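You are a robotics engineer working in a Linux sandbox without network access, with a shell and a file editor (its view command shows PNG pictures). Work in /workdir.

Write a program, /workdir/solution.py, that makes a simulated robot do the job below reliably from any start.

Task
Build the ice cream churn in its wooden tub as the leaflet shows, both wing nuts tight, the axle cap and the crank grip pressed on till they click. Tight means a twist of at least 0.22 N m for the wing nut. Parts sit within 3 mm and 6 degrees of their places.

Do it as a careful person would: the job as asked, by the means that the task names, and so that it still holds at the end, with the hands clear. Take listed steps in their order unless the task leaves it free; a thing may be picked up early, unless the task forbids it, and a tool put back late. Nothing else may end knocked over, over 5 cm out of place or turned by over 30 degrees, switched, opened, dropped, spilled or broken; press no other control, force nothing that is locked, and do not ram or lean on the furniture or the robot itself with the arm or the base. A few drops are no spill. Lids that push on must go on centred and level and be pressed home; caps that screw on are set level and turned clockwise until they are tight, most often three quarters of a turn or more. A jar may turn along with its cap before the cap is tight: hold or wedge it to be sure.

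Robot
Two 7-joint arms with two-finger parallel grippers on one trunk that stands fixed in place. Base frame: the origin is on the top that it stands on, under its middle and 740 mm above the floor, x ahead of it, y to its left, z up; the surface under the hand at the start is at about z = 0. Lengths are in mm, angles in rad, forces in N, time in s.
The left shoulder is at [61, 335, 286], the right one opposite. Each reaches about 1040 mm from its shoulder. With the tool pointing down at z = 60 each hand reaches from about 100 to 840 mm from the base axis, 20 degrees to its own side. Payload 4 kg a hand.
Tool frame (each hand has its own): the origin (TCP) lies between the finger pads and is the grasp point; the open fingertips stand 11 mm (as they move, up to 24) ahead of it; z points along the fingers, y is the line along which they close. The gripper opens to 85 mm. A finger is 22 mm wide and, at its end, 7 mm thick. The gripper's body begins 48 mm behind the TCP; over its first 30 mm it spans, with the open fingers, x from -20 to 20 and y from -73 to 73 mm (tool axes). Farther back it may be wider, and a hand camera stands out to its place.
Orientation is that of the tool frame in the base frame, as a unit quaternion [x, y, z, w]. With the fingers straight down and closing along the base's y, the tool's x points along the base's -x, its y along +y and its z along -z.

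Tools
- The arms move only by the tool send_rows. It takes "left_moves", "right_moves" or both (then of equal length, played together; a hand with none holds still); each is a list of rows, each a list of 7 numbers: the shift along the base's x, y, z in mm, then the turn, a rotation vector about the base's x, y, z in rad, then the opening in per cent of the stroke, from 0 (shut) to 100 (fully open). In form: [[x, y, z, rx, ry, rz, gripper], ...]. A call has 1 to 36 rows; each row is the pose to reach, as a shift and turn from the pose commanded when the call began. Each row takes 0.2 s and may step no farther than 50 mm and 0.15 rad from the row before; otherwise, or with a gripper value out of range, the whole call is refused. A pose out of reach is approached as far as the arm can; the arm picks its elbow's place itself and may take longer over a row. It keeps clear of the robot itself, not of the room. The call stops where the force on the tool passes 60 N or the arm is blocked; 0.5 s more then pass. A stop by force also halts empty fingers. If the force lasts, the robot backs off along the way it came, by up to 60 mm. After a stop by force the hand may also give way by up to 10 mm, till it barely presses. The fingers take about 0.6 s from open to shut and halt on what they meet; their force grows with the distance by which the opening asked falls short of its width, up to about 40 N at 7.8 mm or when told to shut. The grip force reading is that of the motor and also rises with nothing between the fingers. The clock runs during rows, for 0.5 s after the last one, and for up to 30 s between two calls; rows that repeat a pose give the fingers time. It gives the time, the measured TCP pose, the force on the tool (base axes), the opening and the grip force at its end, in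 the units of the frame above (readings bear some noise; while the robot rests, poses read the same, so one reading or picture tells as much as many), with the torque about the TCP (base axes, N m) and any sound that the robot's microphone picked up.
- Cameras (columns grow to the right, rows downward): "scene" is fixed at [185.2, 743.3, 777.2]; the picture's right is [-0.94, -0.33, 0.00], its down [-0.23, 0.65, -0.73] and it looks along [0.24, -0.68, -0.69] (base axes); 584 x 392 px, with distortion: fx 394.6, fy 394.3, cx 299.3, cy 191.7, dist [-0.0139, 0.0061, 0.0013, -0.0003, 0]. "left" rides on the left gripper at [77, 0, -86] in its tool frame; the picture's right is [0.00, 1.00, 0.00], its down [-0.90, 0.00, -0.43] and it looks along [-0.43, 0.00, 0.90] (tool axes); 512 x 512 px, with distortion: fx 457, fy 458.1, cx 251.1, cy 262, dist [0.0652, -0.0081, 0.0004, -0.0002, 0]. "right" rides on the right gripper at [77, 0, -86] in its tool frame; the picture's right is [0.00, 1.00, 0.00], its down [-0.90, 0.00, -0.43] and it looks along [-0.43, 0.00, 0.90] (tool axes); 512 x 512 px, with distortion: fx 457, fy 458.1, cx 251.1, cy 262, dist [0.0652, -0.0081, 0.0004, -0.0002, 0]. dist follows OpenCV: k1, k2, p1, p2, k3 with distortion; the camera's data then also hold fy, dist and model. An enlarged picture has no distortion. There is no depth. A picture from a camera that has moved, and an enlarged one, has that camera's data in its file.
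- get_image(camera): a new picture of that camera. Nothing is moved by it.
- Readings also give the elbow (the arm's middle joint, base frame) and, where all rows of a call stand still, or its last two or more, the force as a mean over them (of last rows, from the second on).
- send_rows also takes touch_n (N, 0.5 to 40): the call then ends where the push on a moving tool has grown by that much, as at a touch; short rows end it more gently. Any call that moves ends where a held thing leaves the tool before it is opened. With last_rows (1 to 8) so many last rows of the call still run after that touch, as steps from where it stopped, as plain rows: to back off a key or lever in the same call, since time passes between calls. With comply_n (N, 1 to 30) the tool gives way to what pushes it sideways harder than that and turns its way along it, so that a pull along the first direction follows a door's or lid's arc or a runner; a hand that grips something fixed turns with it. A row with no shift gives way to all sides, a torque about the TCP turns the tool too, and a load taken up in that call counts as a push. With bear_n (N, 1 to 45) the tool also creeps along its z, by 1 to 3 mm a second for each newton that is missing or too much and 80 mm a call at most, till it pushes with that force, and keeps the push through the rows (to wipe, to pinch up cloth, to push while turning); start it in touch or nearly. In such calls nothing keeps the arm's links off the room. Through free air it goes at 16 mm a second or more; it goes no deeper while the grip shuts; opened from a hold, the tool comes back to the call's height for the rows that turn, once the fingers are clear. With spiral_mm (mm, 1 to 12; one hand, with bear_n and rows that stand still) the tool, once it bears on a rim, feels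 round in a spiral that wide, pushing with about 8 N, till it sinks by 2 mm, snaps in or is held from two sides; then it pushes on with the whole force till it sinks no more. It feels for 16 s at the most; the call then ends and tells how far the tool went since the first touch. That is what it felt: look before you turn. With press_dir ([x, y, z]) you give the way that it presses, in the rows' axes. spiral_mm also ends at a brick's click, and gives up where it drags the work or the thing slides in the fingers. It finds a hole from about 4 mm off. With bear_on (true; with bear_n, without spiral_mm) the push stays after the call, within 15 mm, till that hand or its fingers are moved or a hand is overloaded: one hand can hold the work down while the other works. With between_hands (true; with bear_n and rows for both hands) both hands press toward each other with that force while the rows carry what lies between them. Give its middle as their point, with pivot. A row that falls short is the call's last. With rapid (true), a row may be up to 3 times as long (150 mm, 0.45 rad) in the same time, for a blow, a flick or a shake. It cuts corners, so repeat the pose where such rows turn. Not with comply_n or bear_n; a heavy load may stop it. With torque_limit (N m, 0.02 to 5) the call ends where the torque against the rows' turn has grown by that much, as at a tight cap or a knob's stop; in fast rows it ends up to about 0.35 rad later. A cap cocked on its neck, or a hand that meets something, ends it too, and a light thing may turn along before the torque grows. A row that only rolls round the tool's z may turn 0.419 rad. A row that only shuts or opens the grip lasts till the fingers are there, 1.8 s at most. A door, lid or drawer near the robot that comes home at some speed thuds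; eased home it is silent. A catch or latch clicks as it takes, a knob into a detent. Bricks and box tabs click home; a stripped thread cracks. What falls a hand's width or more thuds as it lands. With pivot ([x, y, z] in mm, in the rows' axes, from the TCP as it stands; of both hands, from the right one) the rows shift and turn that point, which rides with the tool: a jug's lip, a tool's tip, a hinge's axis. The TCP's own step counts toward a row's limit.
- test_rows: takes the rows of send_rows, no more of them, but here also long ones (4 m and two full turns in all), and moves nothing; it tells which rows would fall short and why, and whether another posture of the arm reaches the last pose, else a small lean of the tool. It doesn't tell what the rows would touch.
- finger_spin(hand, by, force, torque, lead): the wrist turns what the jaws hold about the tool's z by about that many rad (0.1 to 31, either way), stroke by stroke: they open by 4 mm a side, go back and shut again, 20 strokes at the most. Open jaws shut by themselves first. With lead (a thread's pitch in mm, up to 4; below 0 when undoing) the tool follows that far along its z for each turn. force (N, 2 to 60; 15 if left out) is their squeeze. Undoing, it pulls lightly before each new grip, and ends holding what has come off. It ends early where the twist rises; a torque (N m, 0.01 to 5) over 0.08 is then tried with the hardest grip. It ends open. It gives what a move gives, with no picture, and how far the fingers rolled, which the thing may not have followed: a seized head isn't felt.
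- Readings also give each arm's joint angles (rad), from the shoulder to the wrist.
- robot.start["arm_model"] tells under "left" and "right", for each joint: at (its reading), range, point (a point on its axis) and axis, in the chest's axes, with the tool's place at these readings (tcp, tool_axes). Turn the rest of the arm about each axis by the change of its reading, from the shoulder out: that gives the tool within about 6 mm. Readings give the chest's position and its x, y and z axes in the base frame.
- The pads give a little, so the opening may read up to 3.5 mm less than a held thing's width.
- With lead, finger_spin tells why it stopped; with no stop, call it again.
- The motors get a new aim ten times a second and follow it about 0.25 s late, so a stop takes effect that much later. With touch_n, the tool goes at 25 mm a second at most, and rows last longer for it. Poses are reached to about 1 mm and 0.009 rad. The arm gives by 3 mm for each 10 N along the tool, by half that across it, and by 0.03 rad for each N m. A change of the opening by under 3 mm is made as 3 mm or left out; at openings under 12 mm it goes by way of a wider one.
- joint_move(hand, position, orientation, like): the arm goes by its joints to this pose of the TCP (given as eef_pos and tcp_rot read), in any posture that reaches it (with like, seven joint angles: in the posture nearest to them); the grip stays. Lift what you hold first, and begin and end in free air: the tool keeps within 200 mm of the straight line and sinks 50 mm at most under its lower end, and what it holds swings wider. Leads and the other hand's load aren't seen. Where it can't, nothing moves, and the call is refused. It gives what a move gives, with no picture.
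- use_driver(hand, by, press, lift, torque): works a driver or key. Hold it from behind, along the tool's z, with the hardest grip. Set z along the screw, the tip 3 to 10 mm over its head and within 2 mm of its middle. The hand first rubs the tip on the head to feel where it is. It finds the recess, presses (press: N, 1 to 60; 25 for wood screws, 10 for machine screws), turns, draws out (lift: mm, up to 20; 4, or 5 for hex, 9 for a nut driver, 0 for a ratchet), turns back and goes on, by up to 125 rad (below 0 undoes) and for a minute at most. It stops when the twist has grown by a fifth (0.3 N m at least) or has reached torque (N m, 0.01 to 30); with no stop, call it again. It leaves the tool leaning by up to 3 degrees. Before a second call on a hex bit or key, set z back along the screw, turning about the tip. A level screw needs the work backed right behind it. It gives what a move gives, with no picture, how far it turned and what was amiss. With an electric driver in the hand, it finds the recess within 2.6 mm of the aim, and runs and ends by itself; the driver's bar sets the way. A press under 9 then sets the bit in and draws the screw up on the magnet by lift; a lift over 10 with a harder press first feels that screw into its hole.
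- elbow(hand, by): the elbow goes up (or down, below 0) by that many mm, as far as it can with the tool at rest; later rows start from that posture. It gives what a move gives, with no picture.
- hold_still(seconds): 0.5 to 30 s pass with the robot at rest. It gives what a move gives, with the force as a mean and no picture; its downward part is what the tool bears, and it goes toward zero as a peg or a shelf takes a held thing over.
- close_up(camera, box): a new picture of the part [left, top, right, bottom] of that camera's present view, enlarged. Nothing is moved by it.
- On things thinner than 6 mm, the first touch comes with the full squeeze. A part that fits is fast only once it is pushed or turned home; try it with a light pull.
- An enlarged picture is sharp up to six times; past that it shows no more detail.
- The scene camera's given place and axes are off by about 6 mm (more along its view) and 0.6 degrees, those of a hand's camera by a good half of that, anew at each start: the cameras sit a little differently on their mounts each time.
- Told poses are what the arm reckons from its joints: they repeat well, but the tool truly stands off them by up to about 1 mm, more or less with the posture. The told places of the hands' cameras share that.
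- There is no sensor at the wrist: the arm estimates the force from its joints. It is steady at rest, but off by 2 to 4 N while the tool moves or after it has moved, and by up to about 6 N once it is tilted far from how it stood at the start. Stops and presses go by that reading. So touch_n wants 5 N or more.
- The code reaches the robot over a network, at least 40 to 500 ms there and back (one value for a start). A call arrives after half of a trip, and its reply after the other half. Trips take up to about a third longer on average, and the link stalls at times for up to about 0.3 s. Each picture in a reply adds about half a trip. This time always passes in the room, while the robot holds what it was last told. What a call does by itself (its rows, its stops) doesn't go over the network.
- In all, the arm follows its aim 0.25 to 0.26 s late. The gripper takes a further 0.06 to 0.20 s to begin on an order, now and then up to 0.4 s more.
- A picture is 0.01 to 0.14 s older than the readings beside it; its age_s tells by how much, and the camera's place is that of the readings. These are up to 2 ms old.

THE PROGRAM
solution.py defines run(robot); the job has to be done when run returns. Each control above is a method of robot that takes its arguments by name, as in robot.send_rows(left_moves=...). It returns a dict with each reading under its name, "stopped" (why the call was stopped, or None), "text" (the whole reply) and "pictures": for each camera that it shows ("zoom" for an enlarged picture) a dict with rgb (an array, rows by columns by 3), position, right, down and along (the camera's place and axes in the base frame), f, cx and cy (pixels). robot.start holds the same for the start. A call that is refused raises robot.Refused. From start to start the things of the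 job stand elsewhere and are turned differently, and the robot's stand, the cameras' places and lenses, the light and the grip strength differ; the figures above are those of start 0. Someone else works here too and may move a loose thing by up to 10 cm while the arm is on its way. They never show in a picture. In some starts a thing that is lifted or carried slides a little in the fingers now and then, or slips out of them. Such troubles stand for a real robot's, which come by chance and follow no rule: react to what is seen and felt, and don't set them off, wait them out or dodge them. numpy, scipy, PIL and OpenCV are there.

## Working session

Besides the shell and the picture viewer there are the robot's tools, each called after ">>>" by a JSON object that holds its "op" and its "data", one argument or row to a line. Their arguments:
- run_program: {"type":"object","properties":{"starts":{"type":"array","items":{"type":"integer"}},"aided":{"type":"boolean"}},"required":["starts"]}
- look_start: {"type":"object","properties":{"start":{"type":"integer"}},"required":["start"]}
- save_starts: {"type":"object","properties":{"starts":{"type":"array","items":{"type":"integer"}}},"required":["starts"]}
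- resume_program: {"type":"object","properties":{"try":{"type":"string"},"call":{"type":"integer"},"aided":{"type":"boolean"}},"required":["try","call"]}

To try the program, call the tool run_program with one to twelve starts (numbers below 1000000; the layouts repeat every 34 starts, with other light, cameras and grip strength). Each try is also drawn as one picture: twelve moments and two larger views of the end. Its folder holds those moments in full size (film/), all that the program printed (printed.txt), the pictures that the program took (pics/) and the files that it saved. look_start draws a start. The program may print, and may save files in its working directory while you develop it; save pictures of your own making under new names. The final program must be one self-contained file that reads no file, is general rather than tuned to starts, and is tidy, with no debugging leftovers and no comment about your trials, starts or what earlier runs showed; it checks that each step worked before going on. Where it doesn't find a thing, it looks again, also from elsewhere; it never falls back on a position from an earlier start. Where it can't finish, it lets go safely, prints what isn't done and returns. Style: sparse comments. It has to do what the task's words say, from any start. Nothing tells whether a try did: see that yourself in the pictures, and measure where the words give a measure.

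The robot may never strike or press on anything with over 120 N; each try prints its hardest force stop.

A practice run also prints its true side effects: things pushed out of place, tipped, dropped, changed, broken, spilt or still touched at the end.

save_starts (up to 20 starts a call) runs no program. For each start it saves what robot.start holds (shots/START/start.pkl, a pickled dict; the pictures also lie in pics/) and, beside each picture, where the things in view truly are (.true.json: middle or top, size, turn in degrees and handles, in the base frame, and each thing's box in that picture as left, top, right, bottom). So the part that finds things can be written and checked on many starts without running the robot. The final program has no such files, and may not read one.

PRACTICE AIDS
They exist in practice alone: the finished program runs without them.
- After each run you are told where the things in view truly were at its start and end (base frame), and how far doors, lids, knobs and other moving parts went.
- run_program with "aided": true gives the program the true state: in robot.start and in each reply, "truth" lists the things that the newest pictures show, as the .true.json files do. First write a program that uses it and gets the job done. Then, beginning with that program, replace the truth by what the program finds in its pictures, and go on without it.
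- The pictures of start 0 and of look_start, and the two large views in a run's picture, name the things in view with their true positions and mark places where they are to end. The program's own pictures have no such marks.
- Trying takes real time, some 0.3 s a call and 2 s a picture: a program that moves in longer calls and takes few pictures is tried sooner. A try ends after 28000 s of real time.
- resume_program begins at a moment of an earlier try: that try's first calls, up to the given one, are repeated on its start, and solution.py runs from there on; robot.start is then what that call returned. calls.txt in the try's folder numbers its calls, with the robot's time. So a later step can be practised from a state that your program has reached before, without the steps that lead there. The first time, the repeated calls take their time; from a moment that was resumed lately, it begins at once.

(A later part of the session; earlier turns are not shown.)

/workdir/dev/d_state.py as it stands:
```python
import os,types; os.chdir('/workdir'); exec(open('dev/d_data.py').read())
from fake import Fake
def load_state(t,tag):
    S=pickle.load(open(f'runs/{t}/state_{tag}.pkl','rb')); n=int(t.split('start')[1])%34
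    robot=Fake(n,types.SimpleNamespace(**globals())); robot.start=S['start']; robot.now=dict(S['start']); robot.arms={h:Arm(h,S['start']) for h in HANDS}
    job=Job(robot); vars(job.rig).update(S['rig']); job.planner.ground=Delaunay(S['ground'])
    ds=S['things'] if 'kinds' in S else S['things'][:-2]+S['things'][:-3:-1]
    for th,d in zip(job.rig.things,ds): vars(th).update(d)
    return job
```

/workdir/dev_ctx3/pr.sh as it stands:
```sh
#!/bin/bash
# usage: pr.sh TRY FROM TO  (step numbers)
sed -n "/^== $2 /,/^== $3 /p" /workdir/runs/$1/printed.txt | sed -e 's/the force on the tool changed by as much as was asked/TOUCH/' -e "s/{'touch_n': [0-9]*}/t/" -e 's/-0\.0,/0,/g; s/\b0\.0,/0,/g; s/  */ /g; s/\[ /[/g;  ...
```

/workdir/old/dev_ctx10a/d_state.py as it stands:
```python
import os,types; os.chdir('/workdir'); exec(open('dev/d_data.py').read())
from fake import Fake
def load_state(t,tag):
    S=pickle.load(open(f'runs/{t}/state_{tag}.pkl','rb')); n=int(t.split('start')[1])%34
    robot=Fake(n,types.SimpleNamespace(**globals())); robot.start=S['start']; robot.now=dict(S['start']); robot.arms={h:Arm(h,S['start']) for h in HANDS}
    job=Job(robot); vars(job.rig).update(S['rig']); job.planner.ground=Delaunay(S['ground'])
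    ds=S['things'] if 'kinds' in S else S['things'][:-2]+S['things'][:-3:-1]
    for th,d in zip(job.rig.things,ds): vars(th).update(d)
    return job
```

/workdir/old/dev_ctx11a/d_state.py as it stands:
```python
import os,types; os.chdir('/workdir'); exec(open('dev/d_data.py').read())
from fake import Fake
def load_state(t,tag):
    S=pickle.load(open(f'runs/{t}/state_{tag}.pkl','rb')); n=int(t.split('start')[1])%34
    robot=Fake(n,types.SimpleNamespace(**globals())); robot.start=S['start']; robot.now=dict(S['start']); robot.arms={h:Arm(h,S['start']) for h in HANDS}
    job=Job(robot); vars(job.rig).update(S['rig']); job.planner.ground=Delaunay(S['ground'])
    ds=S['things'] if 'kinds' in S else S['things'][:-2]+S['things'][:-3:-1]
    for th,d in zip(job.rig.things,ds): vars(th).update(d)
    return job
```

```bash
cd /workdir; ls runs | tail -12; grep -n "" runs/039_start8/log.txt | grep -v -E "rows|joint_move|call " | sed -n 1,5p; wc -l runs/039_start8/log.txt; cat dev/pr.sh; cat dev/d_log.py | head -150
```

```text
036_start6
036_start8
037_start0
038_start0
039_start12
039_start17
039_start18
039_start24
039_start32
039_start5
039_start8
039_start9
1:   calibrate 3 [ 0.83  0.31 -8.44 -0.12 -0.12  0.06] [ 550.13    5.64    0.      0.     -0.   -179.85] true-est=[-0.1 -0.6 -0.1] yaw=-180.0 tilt=0
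2:  scan left [632. -85. 438.] 14
3:   [1] confirm freezerblock d=[-1.2  0.  -0.   0.  -0.   6.8] sc=0.72>0.78/174 at [ 946.9 -265.6   -0.    -0.    -0.    40.8] true-est=[ 0.1 -1.4  0.5] yaw=39.0 tilt=0
4:       rel=0.98 of 1 lean=0
5:   [2] confirm freezerblock d=[-0.6 -0.4 -0.  -0.  -0.  -0.9] sc=0.64>0.77/75 at [ 734.8 -159.8   -0.     0.    -0.   -88.5] true-est=[ 0.2 -1.2  0.5] yaw=90.0 tilt=0
498 runs/039_start8/log.txt
#!/bin/bash
# usage: pr.sh TRY FROM TO [width]  (step numbers; FROM=-1 for the survey)
f=/workdir/runs/$1/log.txt
if [ $2 = -1 ]; then sed -n "1,/^== $3 /p" $f; else sed -n "/^== $2 /,/^== $3 /p" $f; fi | sed -e 's/the force on the tool changed by as much as was asked/TOUCH/' -e "s/{'touch_n': [0-9]*}/t/" -e "s/{'torque_limit': [0-9.]*}/tq/" -e 's/-0\.0,/0,/g; s/\b0\.0,/0,/g; s/-0\. /0 /g; s/\. / /g; s/  */ /g; s/\[ /[/g; s/, /,/g; s/ \]/]/g' | cut -c1-${4:-200}

# ---- dev logging
import inspect, traceback
LOG=dict(n=0,job=None,truth={})
_out=open('log.txt','w')
def log(*a): _out.write(' '.join(map(str,a))+'\n'); _out.flush()
def overlay(v,items,others=(),im=None):
    im=v.rgb.copy() if im is None else im
    for sh,T,col in items:
        rows=v.edges_of(sh,T,others); uv,n=v.trace(rows,T)
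        for p in uv: cv2.circle(im,tuple(np.round(p*16).astype(int)),12,col,-1,cv2.LINE_AA,4)
    return im
def caller():
    f=sys._getframe(2)
    while f.f_code.co_name in('call','rows','glide','lower','set_fingers','_call','roll','check_move','<genexpr>'): f=f.f_back
    return f.f_code.co_name
import sys
def name_of(shape): return [k.name for k in TRUTH_NAMES.values() if k.shape.solids is shape.solids][0].replace(' ','')
def truth_of(shape,T):
    c=[(norm(np.array(t['centre'])-apply(T,k.shape.box.mean(0))),np.array(t['centre'])-apply(T,k.shape.box.mean(0)),t) for t in LOG.get('last',[]) for k in [TRUTH_NAMES.get(t['name'])] if k and k.shape.solids is shape.solids]
    if not c: return ''
    _,d,t=min(c,key=lambda x:x[0]); return f'true-est={d.round(1)} yaw={t["yaw"]} tilt={t["tilt"]}'
def pack(v): return dict(png=cv2.imencode('.jpg',v.rgb,[1,95])[1],f=v.f,centre=v.centre,T=v.T,fingers=[b[1] for b in v.blockers])
def record(who,views,shape,T,F,others,frame):
    fr=pose(T[:3,3]) if frame is None else frame
    d=inv(fr)@F@inv(T)@fr; LOG['n']+=1
    v=views[-1]; name=name_of(shape)
    log(f'   [{LOG["n"]}] {who} {name} d={show(d).round(1)} sc={v.score(shape,T,others):.2f}>{v.score(shape,F,others):.2f}/{len(v.edges_of(shape,F,others))} at {show(F).round(1)}',truth_of(shape,F))
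    cv2.imwrite(f'dbg{LOG["n"]:03d}_{who}_{name}.jpg',overlay(v,[(shape,F,(0,255,0))],others)[...,::-1])
    pickle.dump(dict(who=who,views=[pack(v) for v in views],T=T,F=F,name=name,frame=frame,truth=LOG.get('last'),others=[(name_of(s),P) for s,P in others]),open(f'dbg{LOG["n"]:03d}.pkl','wb'))
_refine=refine
def refine(views,shape,T,sigma,reach=3.0,others=(),frame=None):
    F=_refine(views,shape,T,sigma,reach,others,frame)
    f=sys._getframe(1); who=f.f_code.co_name
    if who not in ('search','locate','pinpoint','fit_hold','fitted','fit_anyhow','<listcomp>','<genexpr>'): record(who,views,shape,T,F,others,frame)
    return F
_fit_hold=fit_hold
def fit_hold(view,shape,T,frame):
    s,F=_fit_hold(view,shape,T,frame); record('measure_hold',[view],shape,T,F,(),frame); return s,F
_confirm=Scout.confirm
def confirm(self,part,poses):
    s,F=_confirm(self,part,poses); record('confirm',[LOG['view']],part.shape,poses[0],F,self.rig.scenery(),None); log(f'       rel={s/part.kind.clarity:.2f} of {len(poses)} lean={np.degrees(lean_of(F)):.0f}'); return s,F
Scout.confirm=confirm
_view=Rig.view
def view(self,*a): LOG['view']=_view(self,*a); return LOG['view']
Rig.view=view
_locate=locate
def locate(view,kind,rest,centre,radius,others=(),**k):
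    s,F=_locate(view,kind,rest,centre,radius,others,**k); who=sys._getframe(1).f_code.co_name
    if who=='approach': record('locate_'+who,[view],kind.shape,rest,F,others,None); log(f'       rel={s/kind.clarity:.2f}')
    return s,F
_pinpoint=pinpoint
def pinpoint(view,shape,T,point,yaws,others):
    s,F=_pinpoint(view,shape,T,point,yaws,others); record('pinpoint',[view],shape,T,F,others,pose(point)); return s,F
_note=Rig.note
def note(self,r):
    _note(self,r)
    if getattr(self,'things',None) is None or 'last' not in LOG: LOG['last']=r.get('truth',[])
Rig.note=note
_call=Rig.call
def call(self,name,**a):
    held=self.held
    try: return _call(self,name,**a)
    finally:
        r=self.now
        h=a.get('hand') or ('left' if 'left_moves' in a else 'right')
        if name!='joint_move' or r['stopped'] or held or r.get('heard'):
            opts={k:v for k,v in a.items() if not k.endswith('moves') and k!='hand'} if name!='joint_move' else 'J'
            last=np.round(a[h+'_moves'][-1],1)[[0,1,2,5]].tolist() if h+'_moves' in a else ''
            part=f' part={self.load[:3,3].round(1)}' if held else f' tcp={self.tool(h)[:3,3].round(1)}'
            who=caller()
            tq=f' M={r[h+"_ft_torque"][2]} q={np.round(r[h+"_joint angles"],1)[[2,6]]}' if who in('tighten','feels_tight','start_thread') else ''
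            log(f'{r["time"]:.0f} #{self.robot.n} {who} {h[0]} {last} {opts or ""}{part} F={r[h+"_wrist_force"]} w={r[h+"_grip_width"]}{tq} {(r["stopped"] or "").split(";")[0].split("): ")[-1]} {r.get("heard") or ""}')
Rig.call=call
_calibrate=calibrate
def calibrate(*a):
    m,T=_calibrate(*a); log('   calibrate',len(a[0]),show(m),show(T),truth_of(TUB.shape,T)); return m,T
_report=report
def report(t):
    LOG['t']=LOG.get('t',0)+1
    if LOG['t']>16: log('!! too many'); raise SystemExit
    _report(f'[{LOG["job"].rig.now["time"]:.0f}s] {t}'); log('!! TROUBLE',type(t).__name__,t,[f.name for f in traceback.extract_tb(t.__traceback__)][-4:])
_scan=Scout.scan
def scan(self,parts):
    t=time.process_time(); log('  scan',self.rig.hand,self.rig.tool(self.rig.hand)[:3,3].round(),len(parts)); _scan(self,parts)
    log('  scanned',round(time.process_time()-t,1),'s; missing',[p.name for p in parts if p.T is None])
Scout.scan=scan
_pick=Job.pick
def pick(self,part,plan):
    log(f'  plan {part.name} {plan.hand} cost={plan.cost:.1f} w={plan.width} tilt={np.degrees(angle_between((plan.start@plan.grasp)[:3,2],-Z)):.0f}/{np.degrees(angle_between((plan.goals[0]@plan.grasp)[:3,2],-Z)):.0f} from {show(plan.start).round()} to {show(plan.goals[0]).round()} cpu={time.process_time():.0f}')
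    _pick(self,part,plan)
Job.pick=pick
def packl(v): return dict(pack(v),png=cv2.imencode('.png',v.rgb)[1])
_id=Scout.identify
def identify(self,part,views,centre,guesses):
    t=time.process_time(); who=sys._getframe(1).f_code.co_name
    ok=_id(self,part,views,centre,guesses); res=sorted(LOG['fa'],key=lambda f:-f[0]*(1+part.credit(f[2])/part.kind.clarity)); others=self.rig.scenery(part); LOG['n']+=1; T=res[0][2]
    log(f'   [{LOG["n"]}] identify/{who} {part.name} ok={ok} seed={centre.round()} rank={res[0][0]:.1f} rel={res[0][1]/part.kind.clarity:.2f} at {show(T).round(1)} lean={np.degrees(lean_of(T)):.0f}',truth_of(part.shape,T),f'{time.process_time()-t:.0f}s')
    rows=[np.hstack([overlay(v,[(part.shape,T,(0,255,0))],others) for v in views])]
    mv=LOG.get('mv') if who=='search_churn' else None
    if mv: rows.append(np.hstack([np.uint8(v.rgb*(0.3+0.7*m[...,None])) for v,m in zip(*mv)]))
    cv2.imwrite(f'fm{LOG["n"]:03d}.jpg',np.vstack(rows)[...,::-1])
    pickle.dump(dict(name=name_of(part.shape),who=who,views=mv and list(map(packl,mv[0])),masks=mv and [np.uint8(255*m) for m in mv[1]],close=list(map(packl,views)),seed=centre,guesses=list(guesses),last=part.last_seen,F=T,truth=None,truth2=LOG.get('last'),others=[(name_of(s),P) for s,P in others],ground=self.tub.T),open(f'fm{LOG["n"]:03d}.pkl','wb'))
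    return ok
Scout.identify=identify
_fa=fit_anyhow
def fit_anyhow(*a): LOG['fa']=_fa(*a); return LOG['fa']
_mp=marked_places
def marked_places(views,masks,*a):
    LOG['mv']=views,masks; res=list(_mp(views,masks,*a)); LOG['n']+=1; log(f'   [{LOG["n"]}] marked',np.round(res).tolist())
    cv2.imwrite(f'mk{LOG["n"]:03d}.jpg',np.hstack([np.uint8(v.rgb*(0.3+0.7*m[...,None])) for v,m in zip(views,masks)])[...,::-1]); return res
_ev=evidence
def evidence(views,shape,T,others,*a):
    r=_ev(views,shape,T,others,*a)
    if sys._getframe(2).f_code.co_name=='review': log(f'   evidence {name_of(shape)} {r[0]/r[1]:.3f} n={r[1]}')
    return r
class Proxy:
    def __init__(s,robot,start=None,n=0): s.r=robot; s.start=start or robot.start; s.n=n; s.Refused=robot.Refused
    def __getattr__(s,name):
        f=getattr(s.r,name)
        def g(**a):
            s.n+=1; r=f(**a)
            if name in('get_image','close_up') and r.get('truth') is not None: LOG['last']=r['truth']
            return r
        return g
def plain(v):
    return {k:plain(x) for k,x in v.items()} if isinstance(v,dict) else v
def save(job,tag):
    rig=job.rig; st=plain({k:v for k,v in rig.robot.start.items() if k!='text'})
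    for p in st['pictures'].values(): p['rgb']=np.zeros(p['rgb'].shape[:2]+(0,),np.uint8)
    pickle.dump(dict(kinds=1,n=rig.robot.n,start=st,rig={k:getattr(rig,k) for k in('mount','opening','folded','wall','aimed','hand')},things=[{k:v for k,v in vars(t).items() if k not in('kind','shape')} for t in rig.things],calibrated=job.scout.calibrated,ground=job.planner.ground.points),open(f'state_{tag}.pkl','wb'))
def restore(job,S):
    ds=S['things']
    if 'kinds' not in S: ds=ds[:-2]+ds[:-3:-1]
    for t,d in zip(job.rig.things,ds):
        vars(t).update(d)
        for s in STEPS:
            if s.kind is t.kind and t.seat is not None and np.allclose(t.seat,s.seat): t.seat=s.seat
def begin(robot):
    if 'STATE' in globals():
        import base64; S=pickle.loads(base64.b64decode(STATE))
        job=Job(Proxy(robot,S['start'],S['n'])); job.rig.note(robot.start); vars(job.rig).update(S['rig']); job.scout.calibrated=S['calibrated']; job.planner.ground=Delaunay(S['ground'])
        restore(job,S)
        LOG['job']=job; return job,FIRST
    LOG['job']=Job(Proxy(robot)); return LOG['job'],None
_build=Job.build
def build(self,step):
    k=[s is step for s in STEPS].index(True); k=k if k>LOG.get('k',-1) else LOG['k']+1; LOG['k']=k
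    save(self,k); log('==',k,step.kind.name); _build(self,step)
Job.build=build
```

```bash
cd /workdir; bash dev/pr.sh 039_start8 2 3 190 | grep -v -E "^ +rel=|scanned" | cut -c1-190 | tail -120
```

```text
!! TROUBLE NotFound not found: cream can ['build','find_again','find']
606 #300 back_off l [0,0,0,0.0] tcp=[270.4 -154.7 331.3] F=[0.1,-0.7,-0.7] w=85.3 
608 #301 back_off l [-9.7,3.3,21.6,-0.0] tcp=[260.8 -151.3 353.5] F=[1.0,-1.3,-0.8] w=85.3 
610 #302 lift_clear l [0.1,0.1,30.2,-0.0] t tcp=[260.7 -151 383.4] F=[1.5,-1.7,-1.0] w=85.3 
 scan left [557 -157 262.] 1
 [90] confirm creamcan d=[2.2 -2.8 0 0 0 -5.8] sc=0.18>0.25/155 at [597.7 -231.6 45.9 -122.6 -16 123.3] true-est=[220.2 29.6 0.1] yaw=128.0 tilt=90
 scan left [528 -173 263.] 1
 [91] marked [[692.0,-141.0,84.0]]
 [92] identify/search_churn cream can ok=True seed=[692 -141 84.] rank=8.7 rel=1.00 at [704.1 -244.9 45.9 -53.4 72.5 4.1] lean=90 true-est=[0.2 -1.3 0.1] yaw=128.0 tilt=90 5s
667 #326 shove r [0,0,0,0.0] tcp=[516.1 57.6 397.5] F=[-0.4,-0.6,0.3] w=0.0 
675 #329 shove r [15.5,0,-42.0,-0.0] t tcp=[685.2 -263.5 27] F=[-0.6,-0.4,1.2] w=0.0 
680 #330 shove r [59.4,59.7,0.1,0.0] t tcp=[744.8 -203.7 28] F=[-1.4,-0.6,-0.5] w=0.0 
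681 #331 back_off r [0,0,0,0.0] tcp=[744.7 -203.6 27.7] F=[-1.4,-0.6,-0.6] w=8.0 
682 #332 back_off r [-8.1,0,22.5,0.0] tcp=[736.4 -203.9 49.6] F=[0,-0.6,-0.2] w=8.0 
686 #333 lift_clear r [0.1,-0.2,79.7,0.0] t tcp=[736.4 -204.3 130] F=[-0.9,-0.3,-0.1] w=8.0 
 scan right [767 -170 269.] 1
 [93] confirm creamcan d=[-39.8 -28.5 -82.1 23.3 -89.6 40.4] sc=0.14>0.22/148 at [780 -211.9 45.9 -39.6 81.7 22.9] true-est=[-23.7 20.3 0.1] yaw=132.0 tilt=90
 [94] confirm creamcan d=[-1.4 -0.5 0 0 0 0.5] sc=0.20>0.24/99 at [710.3 -2.3 45.9 68.5 75 -81.8] true-est=[101.4 -84 0.1] yaw=132.0 tilt=90
 [95] confirm creamcan d=[-0.8 -2.4 0 0 0 0.1] sc=0.29>0.30/124 at [841.3 -368 45.9 -112.8 10.2 108.6] true-est=[23.2 194.5 0.1] yaw=132.0 tilt=90
 scan right [765 -200 271.] 1
711 #347 look_from r [0,0,0,0.0] tcp=[455.6 -63.7 380.1] F=[0.3,0.6,0.9] w=85.3 
 [96] marked [[708.0,-133.0,92.0]]
 [97] identify/search_churn cream can ok=False seed=[708 -133 92.] rank=2.6 rel=0.30 at [749.2 -191 56.1 -57.7 72 5] lean=92 true-est=[8.2 -1.7 -7.6] yaw=132.0 tilt=90 4s
 scan right [710 -150 446.] 1
 [98] confirm creamcan d=[-1.7 -2.9 0 0 0 -1.5] sc=0.38>0.38/280 at [853.1 -238.4 45.9 -97.9 35.5 89.1] true-est=[-7.9 38.5 0.1] yaw=132.0 tilt=90
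 scan right [629 71 445.] 1
 [99] confirm creamcan d=[0.7 -2.9 0 0 0 -3.3] sc=0.13>0.20/141 at [745.5 -64.5 45.9 101.1 51.9 -109.3] true-est=[106.3 -41.8 0.1] yaw=132.0 tilt=90
 scan right [288 117 448.] 1
 [100] confirm creamcan d=[0.1 0.4 0 0 0 -0.1] sc=0.31>0.31/166 at [353.7 -76 45.9 64.6 77 -78.4] true-est=[452.7 -10 0.1] yaw=132.0 tilt=90
 [101] confirm creamcan d=[-3.8 -5.7 0 0 0 1.5] sc=0.25>0.30/102 at [11.1 11 45.9 23.8 89.5 -40.8] true-est=[745.7 -118.9 0.1] yaw=132.0 tilt=90
 scan right [313 -129 454.] 1
 scan right [554 196 338.] 1
 scan right [823 -25 342.] 1
 [102] confirm creamcan d=[48.4 -66.5 -82.1 96.7 -55.8 105.7] sc=0.18>0.41/201 at [885.3 -219.1 45.9 -99.2 33.7 90.7] true-est=[-38.1 21 0.1] yaw=132.0 tilt=90
 [103] confirm creamcan d=[1.7 -2.6 0 0 0 0.1] sc=0.31>0.34/143 at [717.9 -144.5 45.9 -36.8 82.8 20] true-est=[35.8 -43.8 0.1] yaw=132.0 tilt=90
 scan right [537 -242 338.] 1
 scan right [168 -20 339.] 1
 [104] confirm creamcan d=[0.1 0.2 0 0 0 0.5] sc=0.29>0.34/185 at [13.7 -102.3 45.9 -74.6 60.6 61.3] true-est=[791.9 -111.7 0.1] yaw=132.0 tilt=90
 scan right [847 -248 345.] 1
 [105] confirm creamcan d=[4.5 -0.2 0 0 0 3.3] sc=0.28>0.40/249 at [1219.7 -386.6 45.9 -74.3 60.9 61] true-est=[-414.6 172.6 0.1] yaw=132.0 tilt=90
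 [106] confirm creamcan d=[-1.1 1.1 0 0 0 1.1] sc=0.24>0.27/116 at [871.9 -126.2 45.9 100.3 52.6 -108.7] true-est=[-20.9 20.7 0.1] yaw=132.0 tilt=90
 scan left [840 215 329.] 1
 scan left [133 245 336.] 1
 [107] confirm creamcan d=[-3.8 1.3 0 0 0 1] sc=0.10>0.19/285 at [4.6 252.1 45.9 -22.9 87.1 5.5] true-est=[739.6 -422.1 0.1] yaw=132.0 tilt=90
 scan left [185 -176 342.] 1
 [108] confirm creamcan d=[52.7 -66.3 -82.1 106.3 -46.9 113.4] sc=0.21>0.50/276 at [181.3 -458.7 45.9 -105.7 23.6 99.1] true-est=[675.2 270.8 0.1] yaw=132.0 tilt=90
 scan left [519 0 332.] 1
 [109] confirm creamcan d=[-3.8 1.3 0 0 0 1.4] sc=0.18>0.23/163 at [390.7 -169.5 45.9 -83.8 52.2 72] true-est=[430.7 -42.3 0.1] yaw=132.0 tilt=90
 [110] confirm creamcan d=[57.5 75.2 45.9 99.6 53.2 -108.1] sc=0.11>0.21/232 at [797.8 -51.6 45.9 99.6 53.2 -108.1] true-est=[52.4 -53.2 0.1] yaw=132.0 tilt=90
 scan left [661 -125 329.] 1
 [111] confirm creamcan d=[-5 -0.1 0 0 0 -1.3] sc=0.13>0.14/282 at [757.4 -228 45.9 -76.3 59.2 63.3] true-est=[51.2 14 0.1] yaw=132.0 tilt=90
 scan left [725 113 327.] 1
 scan left [268 140 331.] 1
 scan left [270 -156 331.] 1
 [112] confirm creamcan d=[3.2 -3.1 0 0 0 -5.3] sc=0.18>0.24/246 at [501.9 -84.2 45.9 74.7 71.5 -87.3] true-est=[318.3 -3.7 0.1] yaw=132.0 tilt=90
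 [113] confirm creamcan d=[-0.1 -0.7 0 0 0 0.2] sc=0.29>0.28/192 at [46.4 -145.7 45.9 -21.2 87.5 3.7] true-est=[697.1 -22 0.1] yaw=132.0 tilt=90
!! TROUBLE NotFound not found: cream can ['build','find_again','find']
834 #417 back_off l [0,0,0,0.0] tcp=[270.6 -155.3 331.6] F=[2.2,-0.9,0.1] w=85.3 
836 #418 back_off l [-9.7,3.0,21.7,0.0] tcp=[260.4 -152.4 353.1] F=[0.5,-2.0,-0.2] w=85.3 
838 #419 lift_clear l [-0.1,-0.3,29.9,0.0] t tcp=[260.6 -152.1 383.1] F=[0.8,-1.7,0.5] w=85.3 
 scan left [735 -127 258.] 1
 [114] confirm creamcan d=[-0.3 -6.3 0 0 0 -2.1] sc=0.38>0.48/288 at [858.3 -236.6 45.9 -99.4 33.4 91] true-est=[-10.8 38.8 0.1] yaw=132.0 tilt=90
 [115] confirm creamcan d=[4.6 2.9 0 0 0 1.1] sc=0.26>0.37/147 at [708.5 -134.9 45.9 -40 81.6 23.3] true-est=[48.2 -57.1 0.1] yaw=132.0 tilt=90
 scan right [764 -199 271.] 1
 [116] confirm creamcan d=[64.3 -54.8 -82.1 96.9 -55.6 105.9] sc=0.13>0.38/280 at [870.1 -249.2 45.9 -99.4 33.4 91] true-est=[-22.6 51.3 0.1] yaw=132.0 tilt=90
 [117] marked [[708.0,-133.0,92.0]]
 [118] identify/search_churn cream can ok=True seed=[708 -133 92.] rank=6.6 rel=0.71 at [758.2 -192.2 45.9 -48.9 76 16.1] lean=90 true-est=[0 -1.4 0.1] yaw=132.0 tilt=90 4s
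897 #447 shove r [0,0,0,0.0] tcp=[516.4 57 397.1] F=[-0.3,-1.1,-1.2] w=0.0 
905 #450 shove r [14.6,-5.9,-42.0,0.0] t tcp=[714.8 -181 27.6] F=[-0.4,-1.2,-0.7] w=0.0 
909 #451 shove r [77.7,32.4,-0.1,-0.0] t tcp=[792.6 -148.4 26.9] F=[-2.2,-1.2,0.1] w=0.0 
911 #452 back_off r [0,0,0,0.0] tcp=[792.7 -148.6 27.7] F=[-1.8,-0.6,-0.1] w=8.0 
912 #453 back_off r [-7.8,3.0,22.7,-0.0] tcp=[784.9 -145.3 50.5] F=[0.5,-0.8,-1.9] w=8.0 
916 #454 lift_clear r [-0.1,0.1,80.2,-0.0] t tcp=[784.8 -145.6 130.6] F=[0.9,-0.4,-1.3] w=8.0 
 scan right [834 -136 269.] 1
 [119] confirm creamcan d=[7 3 0 0 0 2.2] sc=0.32>0.33/267 at [908.6 -247.2 45.9 -90.6 44.7 80.1] true-est=[-4.3 55.7 0.1] yaw=116.0 tilt=90
 scan right [778 -129 282.] 1
 [120] confirm creamcan d=[-110.6 42.3 0 0 0 179.9] sc=0.47>0.57/62 at [1071.7 -269.5 45.9 7.6 90.7 -25.2] true-est=[-255.5 158.3 0.1] yaw=116.0 tilt=90
940 #466 look_from r [0,0,0,0.0] tcp=[455.4 -62.5 380.8] F=[-0.2,0.2,0.1] w=84.8 
 [121] marked [[564.0,-157.0,196.0],[700.0,115.0,148.0],[716.0,-13.0,228.0]]
 [122] identify/search_churn cream can ok=False seed=[564 -157 196.] rank=1.3 rel=0.08 at [549.4 6.6 19.5 0 0.7 -179.9] lean=0 true-est=[326.6 -140.1 -37.5] yaw=116.0 tilt=90 4s
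 [123] identify/search_churn cream can ok=False seed=[700 115 148.] rank=1.2 rel=0.07 at [550.2 6.1 20.9 0.3 0.2 -178.3] lean=0 true-est=[326.1 -139.9 -38.9] yaw=116.0 tilt=90 4s
 [124] identify/search_churn cream can ok=False seed=[716 -13 228.] rank=1.3 rel=0.08 at [550.2 6.6 20 0.1 0.5 -177] lean=0 true-est=[325.8 -140.3 -38] yaw=116.0 tilt=90 4s
 scan right [710 -151 448.] 1
 [125] confirm creamcan d=[54.2 -60.6 -82.1 83.7 -65.8 94.9] sc=0.08>0.26/286 at [909.2 -231.5 45.9 -89.8 45.6 79.2] true-est=[-6.3 39.5 0.1] yaw=116.0 tilt=90
 scan right [629 71 445.] 1
 scan right [289 116 448.] 1
 [126] confirm creamcan d=[1.5 5.6 0 0 0 0.5] sc=0.09>0.08/117 at [355.3 -72.1 45.9 65.2 76.7 -78.9] true-est=[522.9 2.1 0.1] yaw=116.0 tilt=90
 [127] confirm creamcan d=[-1.3 -2 0 0 0 0.8] sc=0.28>0.28/98 at [12.1 10.4 45.9 23.4 89.5 -40.5] true-est=[815.3 -102.7 0.1] yaw=116.0 tilt=90
 scan right [314 -128 454.] 1
 scan right [556 196 339.] 1
 scan right [822 -24 343.] 1
 [128] confirm creamcan d=[-5.3 -0.7 0 0 0 -2.1] sc=0.26>0.28/245 at [900.4 -245.6 45.9 -89.5 46 78.8] true-est=[2 53.3 0.1] yaw=116.0 tilt=90
 scan right [537 -242 338.] 1
 [129] confirm creamcan d=[2.5 -1.3 0 0 0 -1.9] sc=0.28>0.28/119 at [838.2 -133.9 45.9 75.6 71 -88] true-est=[54.2 61.8 0.1] yaw=116.0 tilt=90
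 scan right [168 -20 339.] 1
 [130] confirm creamcan d=[-12.3 -19.7 -82.1 63.1 -77.7 77] sc=0.16>0.33/184 at [11.3 -100.6 45.9 -73.8 61.3 60.5] true-est=[864 -97.4 0.1] yaw=116.0 tilt=90
 scan right [846 -248 345.] 1
 [131] confirm creamcan d=[9.4 -0.9 0 0 0 5.2] sc=0.20>0.37/250 at [1219.5 -386.7 45.9 -74.3 60.9 61] true-est=[-343.4 188.7 0.1] yaw=116.0 tilt=90
 [132] confirm creamcan d=[40 -66.5 45.9 -90.8 44.5 80.4] sc=0.10>0.18/162 at [907.7 -235 45.9 -90.8 44.5 80.4] true-est=[-3.1 43.7 0.1] yaw=116.0 tilt=90
 scan left [840 214 328.] 1
 scan left [133 245 336.] 1
 scan left [185 -177 341.] 1
 [133] confirm creamcan d=[60.9 -55.5 -82.1 106.1 -47 113.3] sc=0.20>0.51/276 at [185.4 -453.3 45.9 -105.6 23.7 99] true-est=[742 281.2 0.1] yaw=116.0 tilt=90
 [134] confirm creamcan d=[-3.7 13.9 0 0 0 -9.8] sc=0.18>0.20/121 at [180.3 -437 45.9 -14.5 88.8 -3.1] true-est=[632.2 294.9 0.1] yaw=116.0 tilt=90
 scan left [519 -1 332.] 1
 [135] confirm creamcan d=[0.4 -1.1 0 0 0 0] sc=0.11>0.14/165 at [758.8 -134.9 0 0 0 0] true-est=[117.2 0.9 -18] yaw=116.0 tilt=90
 scan left [662 -126 330.] 1
 [136] confirm creamcan d=[-7.3 -70.1 -82.1 67.6 -75.5 81.1] sc=0.11>0.19/285 at [817.9 -229.3 45.9 -77.5 58.1 64.6] true-est=[63.6 31.6 0.1] yaw=116.0 tilt=90
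 scan left [726 114 328.] 1
 scan left [268 140 332.] 1
 scan left [271 -155 331.] 1
 [137] confirm creamcan d=[-72.6 -23.8 -82.1 -6.3 -90 11.4] sc=0.15>0.49/105 at [177.9 -356.8 45.9 -11.3 89.3 -6.3] true-est=[634.2 219.2 0.1] yaw=116.0 tilt=90
 [138] confirm creamcan d=[-45.3 54.6 0 0 0 78] sc=0.18>0.19/234 at [505.8 -85.5 45.9 75.2 71.3 -87.7] true-est=[386 13.5 0.1] yaw=116.0 tilt=90
 [139] confirm creamcan d=[-4.6 -2.7 0 0 0 -4.1] sc=0.24>0.33/231 at [67.7 -168.2 45.9 -35.5 83.3 18.6] true-est=[755.8 -2.4 0.1] yaw=116.0 tilt=90
!! TROUBLE NotFound not found: cream can ['build','find_again','find']
!! TROUBLE Trouble the cream can could not be built in ['run','complete','build','build']
1091 #547 back_off l [0,0,0,0.0] tcp=[270.7 -154.7 331.2] F=[0.7,-1.9,1.3] w=85.3 
1093 #548 back_off l [-9.7,3.4,21.4,-0.0] tcp=[260.3 -151.8 353.5] F=[0.9,-2.1,1.0] w=85.3 
1095 #549 lift_clear l [-0.1,-0.1,30.3,-0.0] t tcp=[260.8 -151.6 383.6] F=[1.5,-2.0,-0.3] w=85.3 
cpu 194.561591903
```

```bash
cd /workdir; cat dev/drops.sh; ls runs | wc -l; for k in "freezer block" "cream can" paddle cover bridge "wing nut" bush "small gear" "large gear" crank "crank grip" "axle cap"; do n=$(grep -l "TROUBLE Lost the $k left the fingers" runs/0[1-3]*/log.txt 2>/dev/null | wc -l); echo "$k $n"; done; grep -l "TROUBLE Lost the cream can left" runs/*/log.txt; grep -c "^== 3 " runs/*/log.txt | grep -v ":0" | wc -l
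```

```text
for d in runs/$1_*; do echo "=== $d"; grep -E "^==|DROP|TROUBLE|identify|FAILED|shove|Error" $d/log.txt | grep -v "test drop" | awk '/^==/{next} {print}' | sed -E "s/ at \[[^]]*\]//; s/ +/ /g; s/\['[^]]*\]//; s/!! TROUBLE//" | cut -c1-${2:-150}; done
111
freezer block 7
cream can 4
paddle 0
cover 1
bridge 5
wing nut 6
bush 2
small gear 1
large gear 3
crank 1
crank grip 1
axle cap 2
runs/023_start12/log.txt
runs/030_start3/log.txt
runs/034_start29/log.txt
runs/039_start8/log.txt
62
```

```bash
cd /workdir; bash dev/pr.sh 039_start8 2 3 190 | grep -v -E "^ +rel=|scanned" | cut -c1-190 | head -40; ls runs/039_start8 | grep -v -E "dbg|state" | head -50
```

```text
== 2 cream can
 plan cream can right cost=0.1 w=4 tilt=0/0 from [580 -179 0 0 0 135.] to [550 5 12 0 0 165.] cpu=94
442 #215 approach r [0,0,0,0.0] tcp=[515.8 57.9 397.2] F=[-1.3,-0.1,0.2] w=20.4 
 [72] locate_approach creamcan d=[0.7 -0.9 0 0 0 0] sc=0.50>0.68/253 at [580.5 -179.8 0 0 0 135] true-est=[-0.5 -0.2 0] yaw=14.0 tilt=0
446 #218 approach r [32.6,31.1,-68.0,0.0] tcp=[548.9 -148.1 170.3] F=[-1.1,-1.4,-1.0] w=20.4 
 [73] approach creamcan d=[-0.1 0.1 0.7 0 0 0] sc=0.59>0.58/258 at [580.4 -179.6 0.7 0 0 135] true-est=[-0.4 -0.4 -0.7] yaw=14.0 tilt=0
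449 #220 approach r [0,0.1,-41.8,-0.0] t tcp=[549.2 -147.7 128.4] F=[-0.2,-1.2,0.7] w=20.4 
451 #221 pick r [0,0,0,0.0] tcp=[549.3 -147.8 128.7] F=[0.1,-1.3,1.0] w=3.6 
453 #222 lift_clear r [0.2,0.2,30.0,-0.0] t part=[580.2 -180.1 30] F=[-1.2,-1.5,-3.1] w=3.6 
 [74] measure_hold creamcan d=[0 -0.6 1.7 0.2 -0.3 0.3] sc=0.33>0.45/203 at [578.6 -179.6 28 0.9 0 134.7] true-est=[0.6 -0.1 2] yaw=14.0 tilt=0
458 #224 swing r J part=[579.4 -179.8 189.8] F=[-0.7,-1.4,0.1] w=0.0 the held thing left the tool thud
!! TROUBLE Lost the cream can left the fingers ['go','swing','call','call']
459 #225 back_off r [0,0,0,0.0] tcp=[548.9 -147.5 319.8] F=[-0.7,-1.4,0.1] w=8.0 
461 #226 back_off r [-0.1,0.2,23.8,0.0] tcp=[548.9 -147.6 343.5] F=[-1.4,-1.9,0.3] w=8.0 
463 #227 lift_clear r [0,-0.1,29.8,0.0] t tcp=[548.7 -148 373.4] F=[-0.2,-1.0,-0.5] w=8.0 
 scan right [550 -192 269.] 1
 scan right [588 -209 269.] 1
483 #233 look_from r [0,0,0,0.0] tcp=[455.4 -63.3 379.8] F=[0.9,-0.1,0.4] w=85.3 
 [75] marked [[692.0,-141.0,84.0]]
 [76] identify/search_churn cream can ok=False seed=[692 -141 84.] rank=5.2 rel=0.59 at [699.7 -242.1 45.9 -47.7 76.4 7] lean=90 true-est=[2.8 -1.9 0.1] yaw=128.0 tilt=90 4s
 scan right [710 -151 447.] 1
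 [77] confirm creamcan d=[7.6 4.8 0 0 0 4.3] sc=0.33>0.40/280 at [789.6 -299.3 45.9 -95.2 39.1 85.8] true-est=[0.3 40.3 0.1] yaw=128.0 tilt=90
 scan right [629 72 445.] 1
 scan right [288 116 449.] 1
 [78] confirm creamcan d=[-2.5 -3.4 0 0 0 0.6] sc=0.21>0.32/113 at [11.9 13.2 45.9 24.3 89.4 -41.3] true-est=[694.3 -176.6 0.1] yaw=128.0 tilt=90
 scan right [314 -129 454.] 1
 scan right [555 195 339.] 1
 scan right [822 -24 343.] 1
 scan right [537 -242 339.] 1
 scan right [168 -20 339.] 1
 [79] confirm creamcan d=[-6.3 -79.3 -82.1 65.5 -76.6 79.2] sc=0.13>0.35/214 at [18.4 -160.2 45.9 -75.8 59.6 62.7] true-est=[738.2 -109.7 0.1] yaw=128.0 tilt=90
 scan right [847 -248 344.] 1
 [80] confirm creamcan d=[1 -0.8 0 0 0 0.4] sc=0.38>0.38/247 at [1218.6 -387.1 45.9 -74.2 60.9 60.9] true-est=[-464.6 117.1 0.1] yaw=128.0 tilt=90
 scan left [840 215 328.] 1
 scan left [133 245 336.] 1
 scan left [185 -177 342.] 1
 [81] confirm creamcan d=[-0.7 -0.6 0 0 0 0] sc=0.49>0.50/276 at [182.7 -457.4 45.9 -105.7 23.7 99] true-est=[622.8 213.3 0.1] yaw=128.0 tilt=90
 [82] confirm creamcan d=[-4.5 21.7 0 0 0 -16.2] sc=0.15>0.24/119 at [179.4 -434.2 45.9 -11.7 89.3 -5.9] true-est=[510.8 224 0.1] yaw=128.0 tilt=90
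 scan left [519 -2 332.] 1
 [83] confirm creamcan d=[12.1 -0.8 0 0 0 10] sc=0.15>0.25/114 at [410.6 -171.1 45.9 -89.5 46 78.8] true-est=[369.7 -93.2 0.1] yaw=128.0 tilt=90
calls.txt
film
film.png
fm051.jpg
fm051.pkl
fm058.jpg
fm058.pkl
fm064.jpg
fm064.pkl
fm076.jpg
fm076.pkl
fm092.jpg
fm092.pkl
fm097.jpg
fm097.pkl
fm118.jpg
fm118.pkl
fm122.jpg
fm122.pkl
fm123.jpg
fm123.pkl
fm124.jpg
fm124.pkl
log.txt
mk075.jpg
mk091.jpg
mk096.jpg
mk117.jpg
mk121.jpg
pics
printed.txt
solution.py
```

```bash
cd /workdir; for t in 023_start12 030_start3 034_start29; do echo == $t; grep -E "TROUBLE|plan cream|identify.*cream|thud" runs/$t/log.txt | cut -c1-190 | head -8; tail -1 runs/$t/printed.txt; done; cat dev/d_slip.py; cat dev/t5.py
```

```text
== 023_start12
  plan cream can right cost=0.1 w=4 tilt=0/0 from [ 27. 160.  -0.  -0.   0. -45.] to [245. 100.  12.   0.   0. -90.] cpu=24
!! TROUBLE Lost the cream can left the fingers ['go', 'swing_to', 'call', 'call']
!! TROUBLE Trouble not found: cream can ['build', 'find']
  plan cream can right cost=1.6 w=4 tilt=0/0 from [123. 142.  -0.   0.  -0.  75.] to [245. 100.  12.   0.  -0.  75.] cpu=62
!! TROUBLE Missed the cream can is not where it was ['advance', 'pick', 'pick', 'approach']
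!! TROUBLE Trouble not found: cream can ['build', 'find']
!! TROUBLE Trouble not found: cream can ['build', 'find']
!! TROUBLE Trouble not found: cream can ['build', 'find']
gave up at cream can
== 030_start3
!! TROUBLE Lost the freezer block left the fingers ['go', 'swing', 'call', 'call']
  plan cream can left cost=1.2 w=4 tilt=0/0 from [310. 213.   0.   0.   0. -30.] to [345.   0.  12.   0.  -0. -75.] cpu=28
!! TROUBLE Lost the cream can left the fingers ['go', 'swing', 'call', 'call']
  plan cream can left cost=1.0 w=4 tilt=0/0 from [328. 212.   0.   0.  -0. -30.] to [345.   0.  12.   0.  -0. -75.] cpu=31
!! TROUBLE Missed the crank grip is not where it was ['advance', 'pick', 'pick', 'approach']
!! TROUBLE Refused send_rows was refused: the rows must be a list of 1 to 36 entries ['crank_stroke', 'rows', 'call', 'call']
!! TROUBLE Refused send_rows was refused: the rows must be a list of 1 to 36 entries ['crank_stroke', 'rows', 'call', 'call']
!! TROUBLE Refused send_rows was refused: the rows must be a list of 1 to 36 entries ['crank_stroke', 'rows', 'call', 'call']
gave up at []
== 034_start29
!! TROUBLE test drop of freezer block (mouth)
!! TROUBLE test drop of freezer block (over)
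  plan cream can left cost=0.3 w=4 tilt=0/0 from [366. 118.  -0.   0.   0. -45.] to [ 345. -100.   12.    0.   -0.  -90.] cpu=71
!! TROUBLE Lost the cream can left the fingers ['glide', 'rows', 'call', 'call']
  plan cream can left cost=0.2 w=4 tilt=0/0 from [371. 114.   0.  -0.  -0. -45.] to [ 345. -100.   12.    0.   -0.  -90.] cpu=73
!! TROUBLE test drop of cream can (way)
  plan cream can right cost=8.7 w=4 tilt=31/20 from [ 344.  -55.   46.   -8.   76. -160.] to [ 316.  132.    0.   -0.   -0. -120.] cpu=85
  plan cream can right cost=0.3 w=4 tilt=0/0 from [332. 110.   0.  -0.  -0.  45.] to [ 345. -100.   12.   -0.   -0.   60.] cpu=89
gave up at bridge

# ---- dev: lets each part fall once at a random moment of its way to the seat, to practise recovery
DROPPED=set(); SL=dict(left=None)
_ins=Job.insert
def insert(self,step,spin):
    rng=SL.setdefault('rng',np.random.default_rng(int(abs(self.tub.T[0,3])*1000)+globals().get('SEED',0)))
    if id(step) not in DROPPED and step.kind in globals().get('WHICH',BY_SIZE) and rng.random()<globals().get('RATE',0.6):
        SL['left']=rng.choice(['way','way','way','way','look','over']); SL['far']=rng.choice([150,600]); SL['step']=step
    DROPPED.add(id(step))
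    try: return _ins(self,step,spin)
    finally: SL['left']=None
Job.insert=insert
def let_fall(rig):
    part,hand=rig.held,rig.hand; how=SL['left']; SL['left']=None
    part.T,rig.held=rig.load,None
    rig.set_fingers(hand,min(rig.width(hand)+6,STROKE)); log('   DROP',part.name,how,show(inv(LOG['job'].tub.T)@part.T).round()); LOG['t']=LOG.get('t',0)-1
    raise Lost(f'test drop of {part.name} ({how})')
_sw=Rig.swing
def swing_(self,hand,start,goal):
    if SL['left']=='way' and self.held:
        qs=np.linspace(start,goal,40)[2:]; d=np.array([norm((apply(self.arms[hand].place(q)[0]@self.hold,self.held.shape.middle)-LOG['job'].tub.T[:3,3])[:2]) for q in qs])
        ok=(d<SL['far'])&(d>(110 if SL['far']>200 else 0))
        if ok.any() and np.ptp(d)>30:
            SL['left']='x'; _sw(self,hand,start,qs[SL['rng'].choice(np.flatnonzero(ok))]); SL['left']='way'; let_fall(self)
    return _sw(self,hand,start,goal)
Rig.swing=swing_
_tc=Job.track_churn
def track_churn(self):
    _tc(self)
    if SL['left'] in('look','way'): let_fall(self.rig)
Job.track_churn=track_churn
_en=Job.enter
def enter(self,step,mouth,spin):
    if SL['left']=='over': let_fall(self.rig)
    _en(self,step,mouth,spin)
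    if SL['left']=='mouth': let_fall(self.rig)
Job.enter=enter
_b2=Job.build
def build(self,step):
    LOG['t']=11
    try: _b2(self,step)
    except (Trouble,SystemExit) as t:
        print('FAILED',step.kind.name); log('FAILED',step.kind.name); LOG['t']=0
        if step.kind not in (NUT,BUSH,SMALL_GEAR,CAP,BLOCK,COVER): raise Trouble('stop')
        self.recover()
        for p in self.scout.parts:
            if p.kind is step.kind and p.seat is None and (p.last_seen is not None or p.T is None): self.scout.parts.remove(p); p.T=None; break
Job.build=build
def find(self,parts,_f=Scout.find):
    if len(parts)>1: return _f(self,parts)
    if not self.sweep(parts,[(apply(self.tub.T,(*at,0)),560,0) for at in NEAR_FIELDS]): raise SystemExit
Scout.find=find
_rep2=report
def report(t):
    if 'test drop' in str(t): log('!! TROUBLE',t)
    else: _rep2(t)
# planner test for fallen parts: t5.py LAYOUT kinds...
import sys,types,os; os.chdir('/workdir')
exec(open('dev/d_data.py').read())
from fake import Fake
M=types.SimpleNamespace(**globals())
n=int(sys.argv[1]); rng=np.random.default_rng(n)
robot=Fake(n,M); job=Job(robot); rig=job.rig
for t in robot.start['truth']:
    k,T=truth_pose(t)
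    if k is GRIP: T=GRIP.shape.grounded(T)
    th=[x for x in rig.things if x.kind is k and x.T is None][0]; th.T=T
rig.wall=job.tub.T@shift(0,500,0); job.planner.ground=Delaunay([t.middle[:2] for t in job.scout.parts if t.T is not None])
for step,part in zip(STEPS,job.scout.parts):
    seat=job.seat_by(step,step.mouths[0]); home=part.middle
    if (len(sys.argv)<3 or part.name.split()[-1] in sys.argv[2:]) and part is [p for p in job.scout.parts if p.kind is step.kind][0]:
      out=[]; t0=time.time()
      for rest in part.kind.rests[1:]:
        if part.kind is SMALL_GEAR and rest[2,2]<-.9: continue
        for _ in range(50):
            part.T=flat(*(home[:2]+rng.normal(0,40,2)),rng.uniform(0,6.3))@pose(-apply(rest,part.shape.middle)*(1,1,0))@rest
            if rig.clearance('left',raised(apply(part.T,part.shape.sparse),0),[part],-200)>15: break
        s=f'{np.degrees(lean_of(part.T)):.0f}'
        for hop in range(5):
            if job.planner.to_seat(part,part.T,step,seat): break
            plan=job.planner.to_stop(part,step,seat)
            if not plan: s+=' FAIL'; break
            rig.hand=plan.hand; tl=lambda T: round(np.degrees(angle_between((T@plan.grasp)[:3,2],-Z)))
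            part.T=part.shape.settled(plan.goals[0])
            s+=f' w{plan.width}:{tl(plan.start)}/{tl(plan.goals[0])}>{np.degrees(lean_of(plan.goals[0])):.0f}>{np.degrees(lean_of(part.T)):.0f}'
        else: s+=' LOOP'
        out.append(s)
      print(part.name,f'{time.time()-t0:.0f}s:',' | '.join(out),flush=True)
    part.T=seat@(SAG if part.kind is CRANK else np.eye(4)); part.seat=step.seat
```

View /workdir/runs/039_start8/film.png

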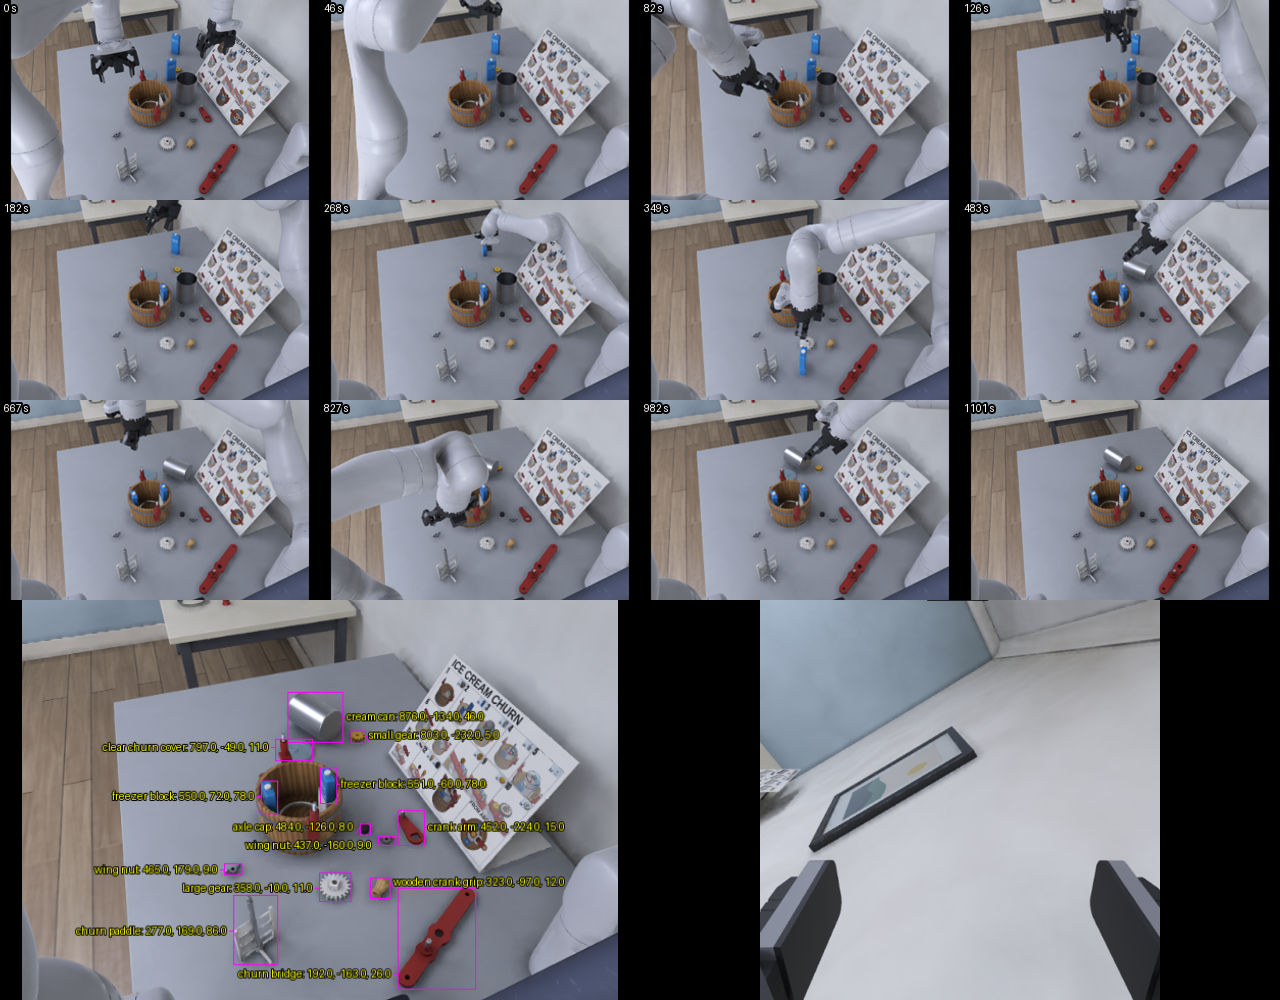

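```bash
cd /workdir; cat dev/d_fm.py; ls runs/039_start8/pics | sed -n '1,6p;200,206p'; ls runs/039_start8/pics | wc -l; grep -n -E "get_image" runs/039_start8/calls.txt | sed -n '18,30p'; cat runs/039_start8/pics/$(ls runs/039_start8/pics | grep json | sed -n 100p) | head -c 900
```

```text
exec(open('/workdir/dev/d_state.py').read())
KINDS={k.name.replace(' ',''):k for k in TRUTH_NAMES.values()}
def unpack(p): return View(dict(rgb=cv2.imdecode(p['png'],1),f=p['f'],cx=p['centre'][0],cy=p['centre'][1]),p['T'],[(FINGER,T) for T in p['fingers']])
def fm(f):
    r=pickle.load(open(f,'rb')); r['kind']=k=KINDS[r['name']]; r['f']=f[5:-4]
    for n in('others','loose'): r[n]=[(KINDS[a].shape,T) for a,T in r.get(n,[])]
    return r
def terr(r,T):
    k=r['kind']; c=[(np.array(t['centre'])-apply(T,k.shape.box.mean(0)),t) for t in (r['truth2'] or [])+(r['truth'] or []) if TRUTH_NAMES.get(t['name']) is k]
    return min(c,key=lambda x:norm(x[0])) if c else (np.full(3,999.),dict(tilt=-1))
000_left.json
000_left.png
000_right.json
000_right.png
000_scene.json
000_scene.png
237_zoom.png
243_zoom.json
243_zoom.png
247_right.json
247_right.png
250_right.json
250_right.png
514
106:106 182.5 s get_image
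108:108 185.2 s get_image
118:118 219.9 s get_image
151:151 299.1 s get_image
175:175 354.1 s get_image
198:198 408.6 s get_image
210:210 431.9 s get_image
212:212 436.0 s get_image
214:214 438.7 s get_image
229:229 466.9 s get_image
231:231 474.4 s get_image
234:234 483.4 s get_image
236:236 487.5 s get_image
{"position": [548.5, 150.4, 345.6], "right": [1.0, 0.0032, 0.0074], "down": [-0.0004, -0.9011, 0.4335], "along": [0.0081, -0.4335, -0.9011], "f": 793.5, "cx": 222.8, "cy": 199.1, "age_s": 0.047}
```

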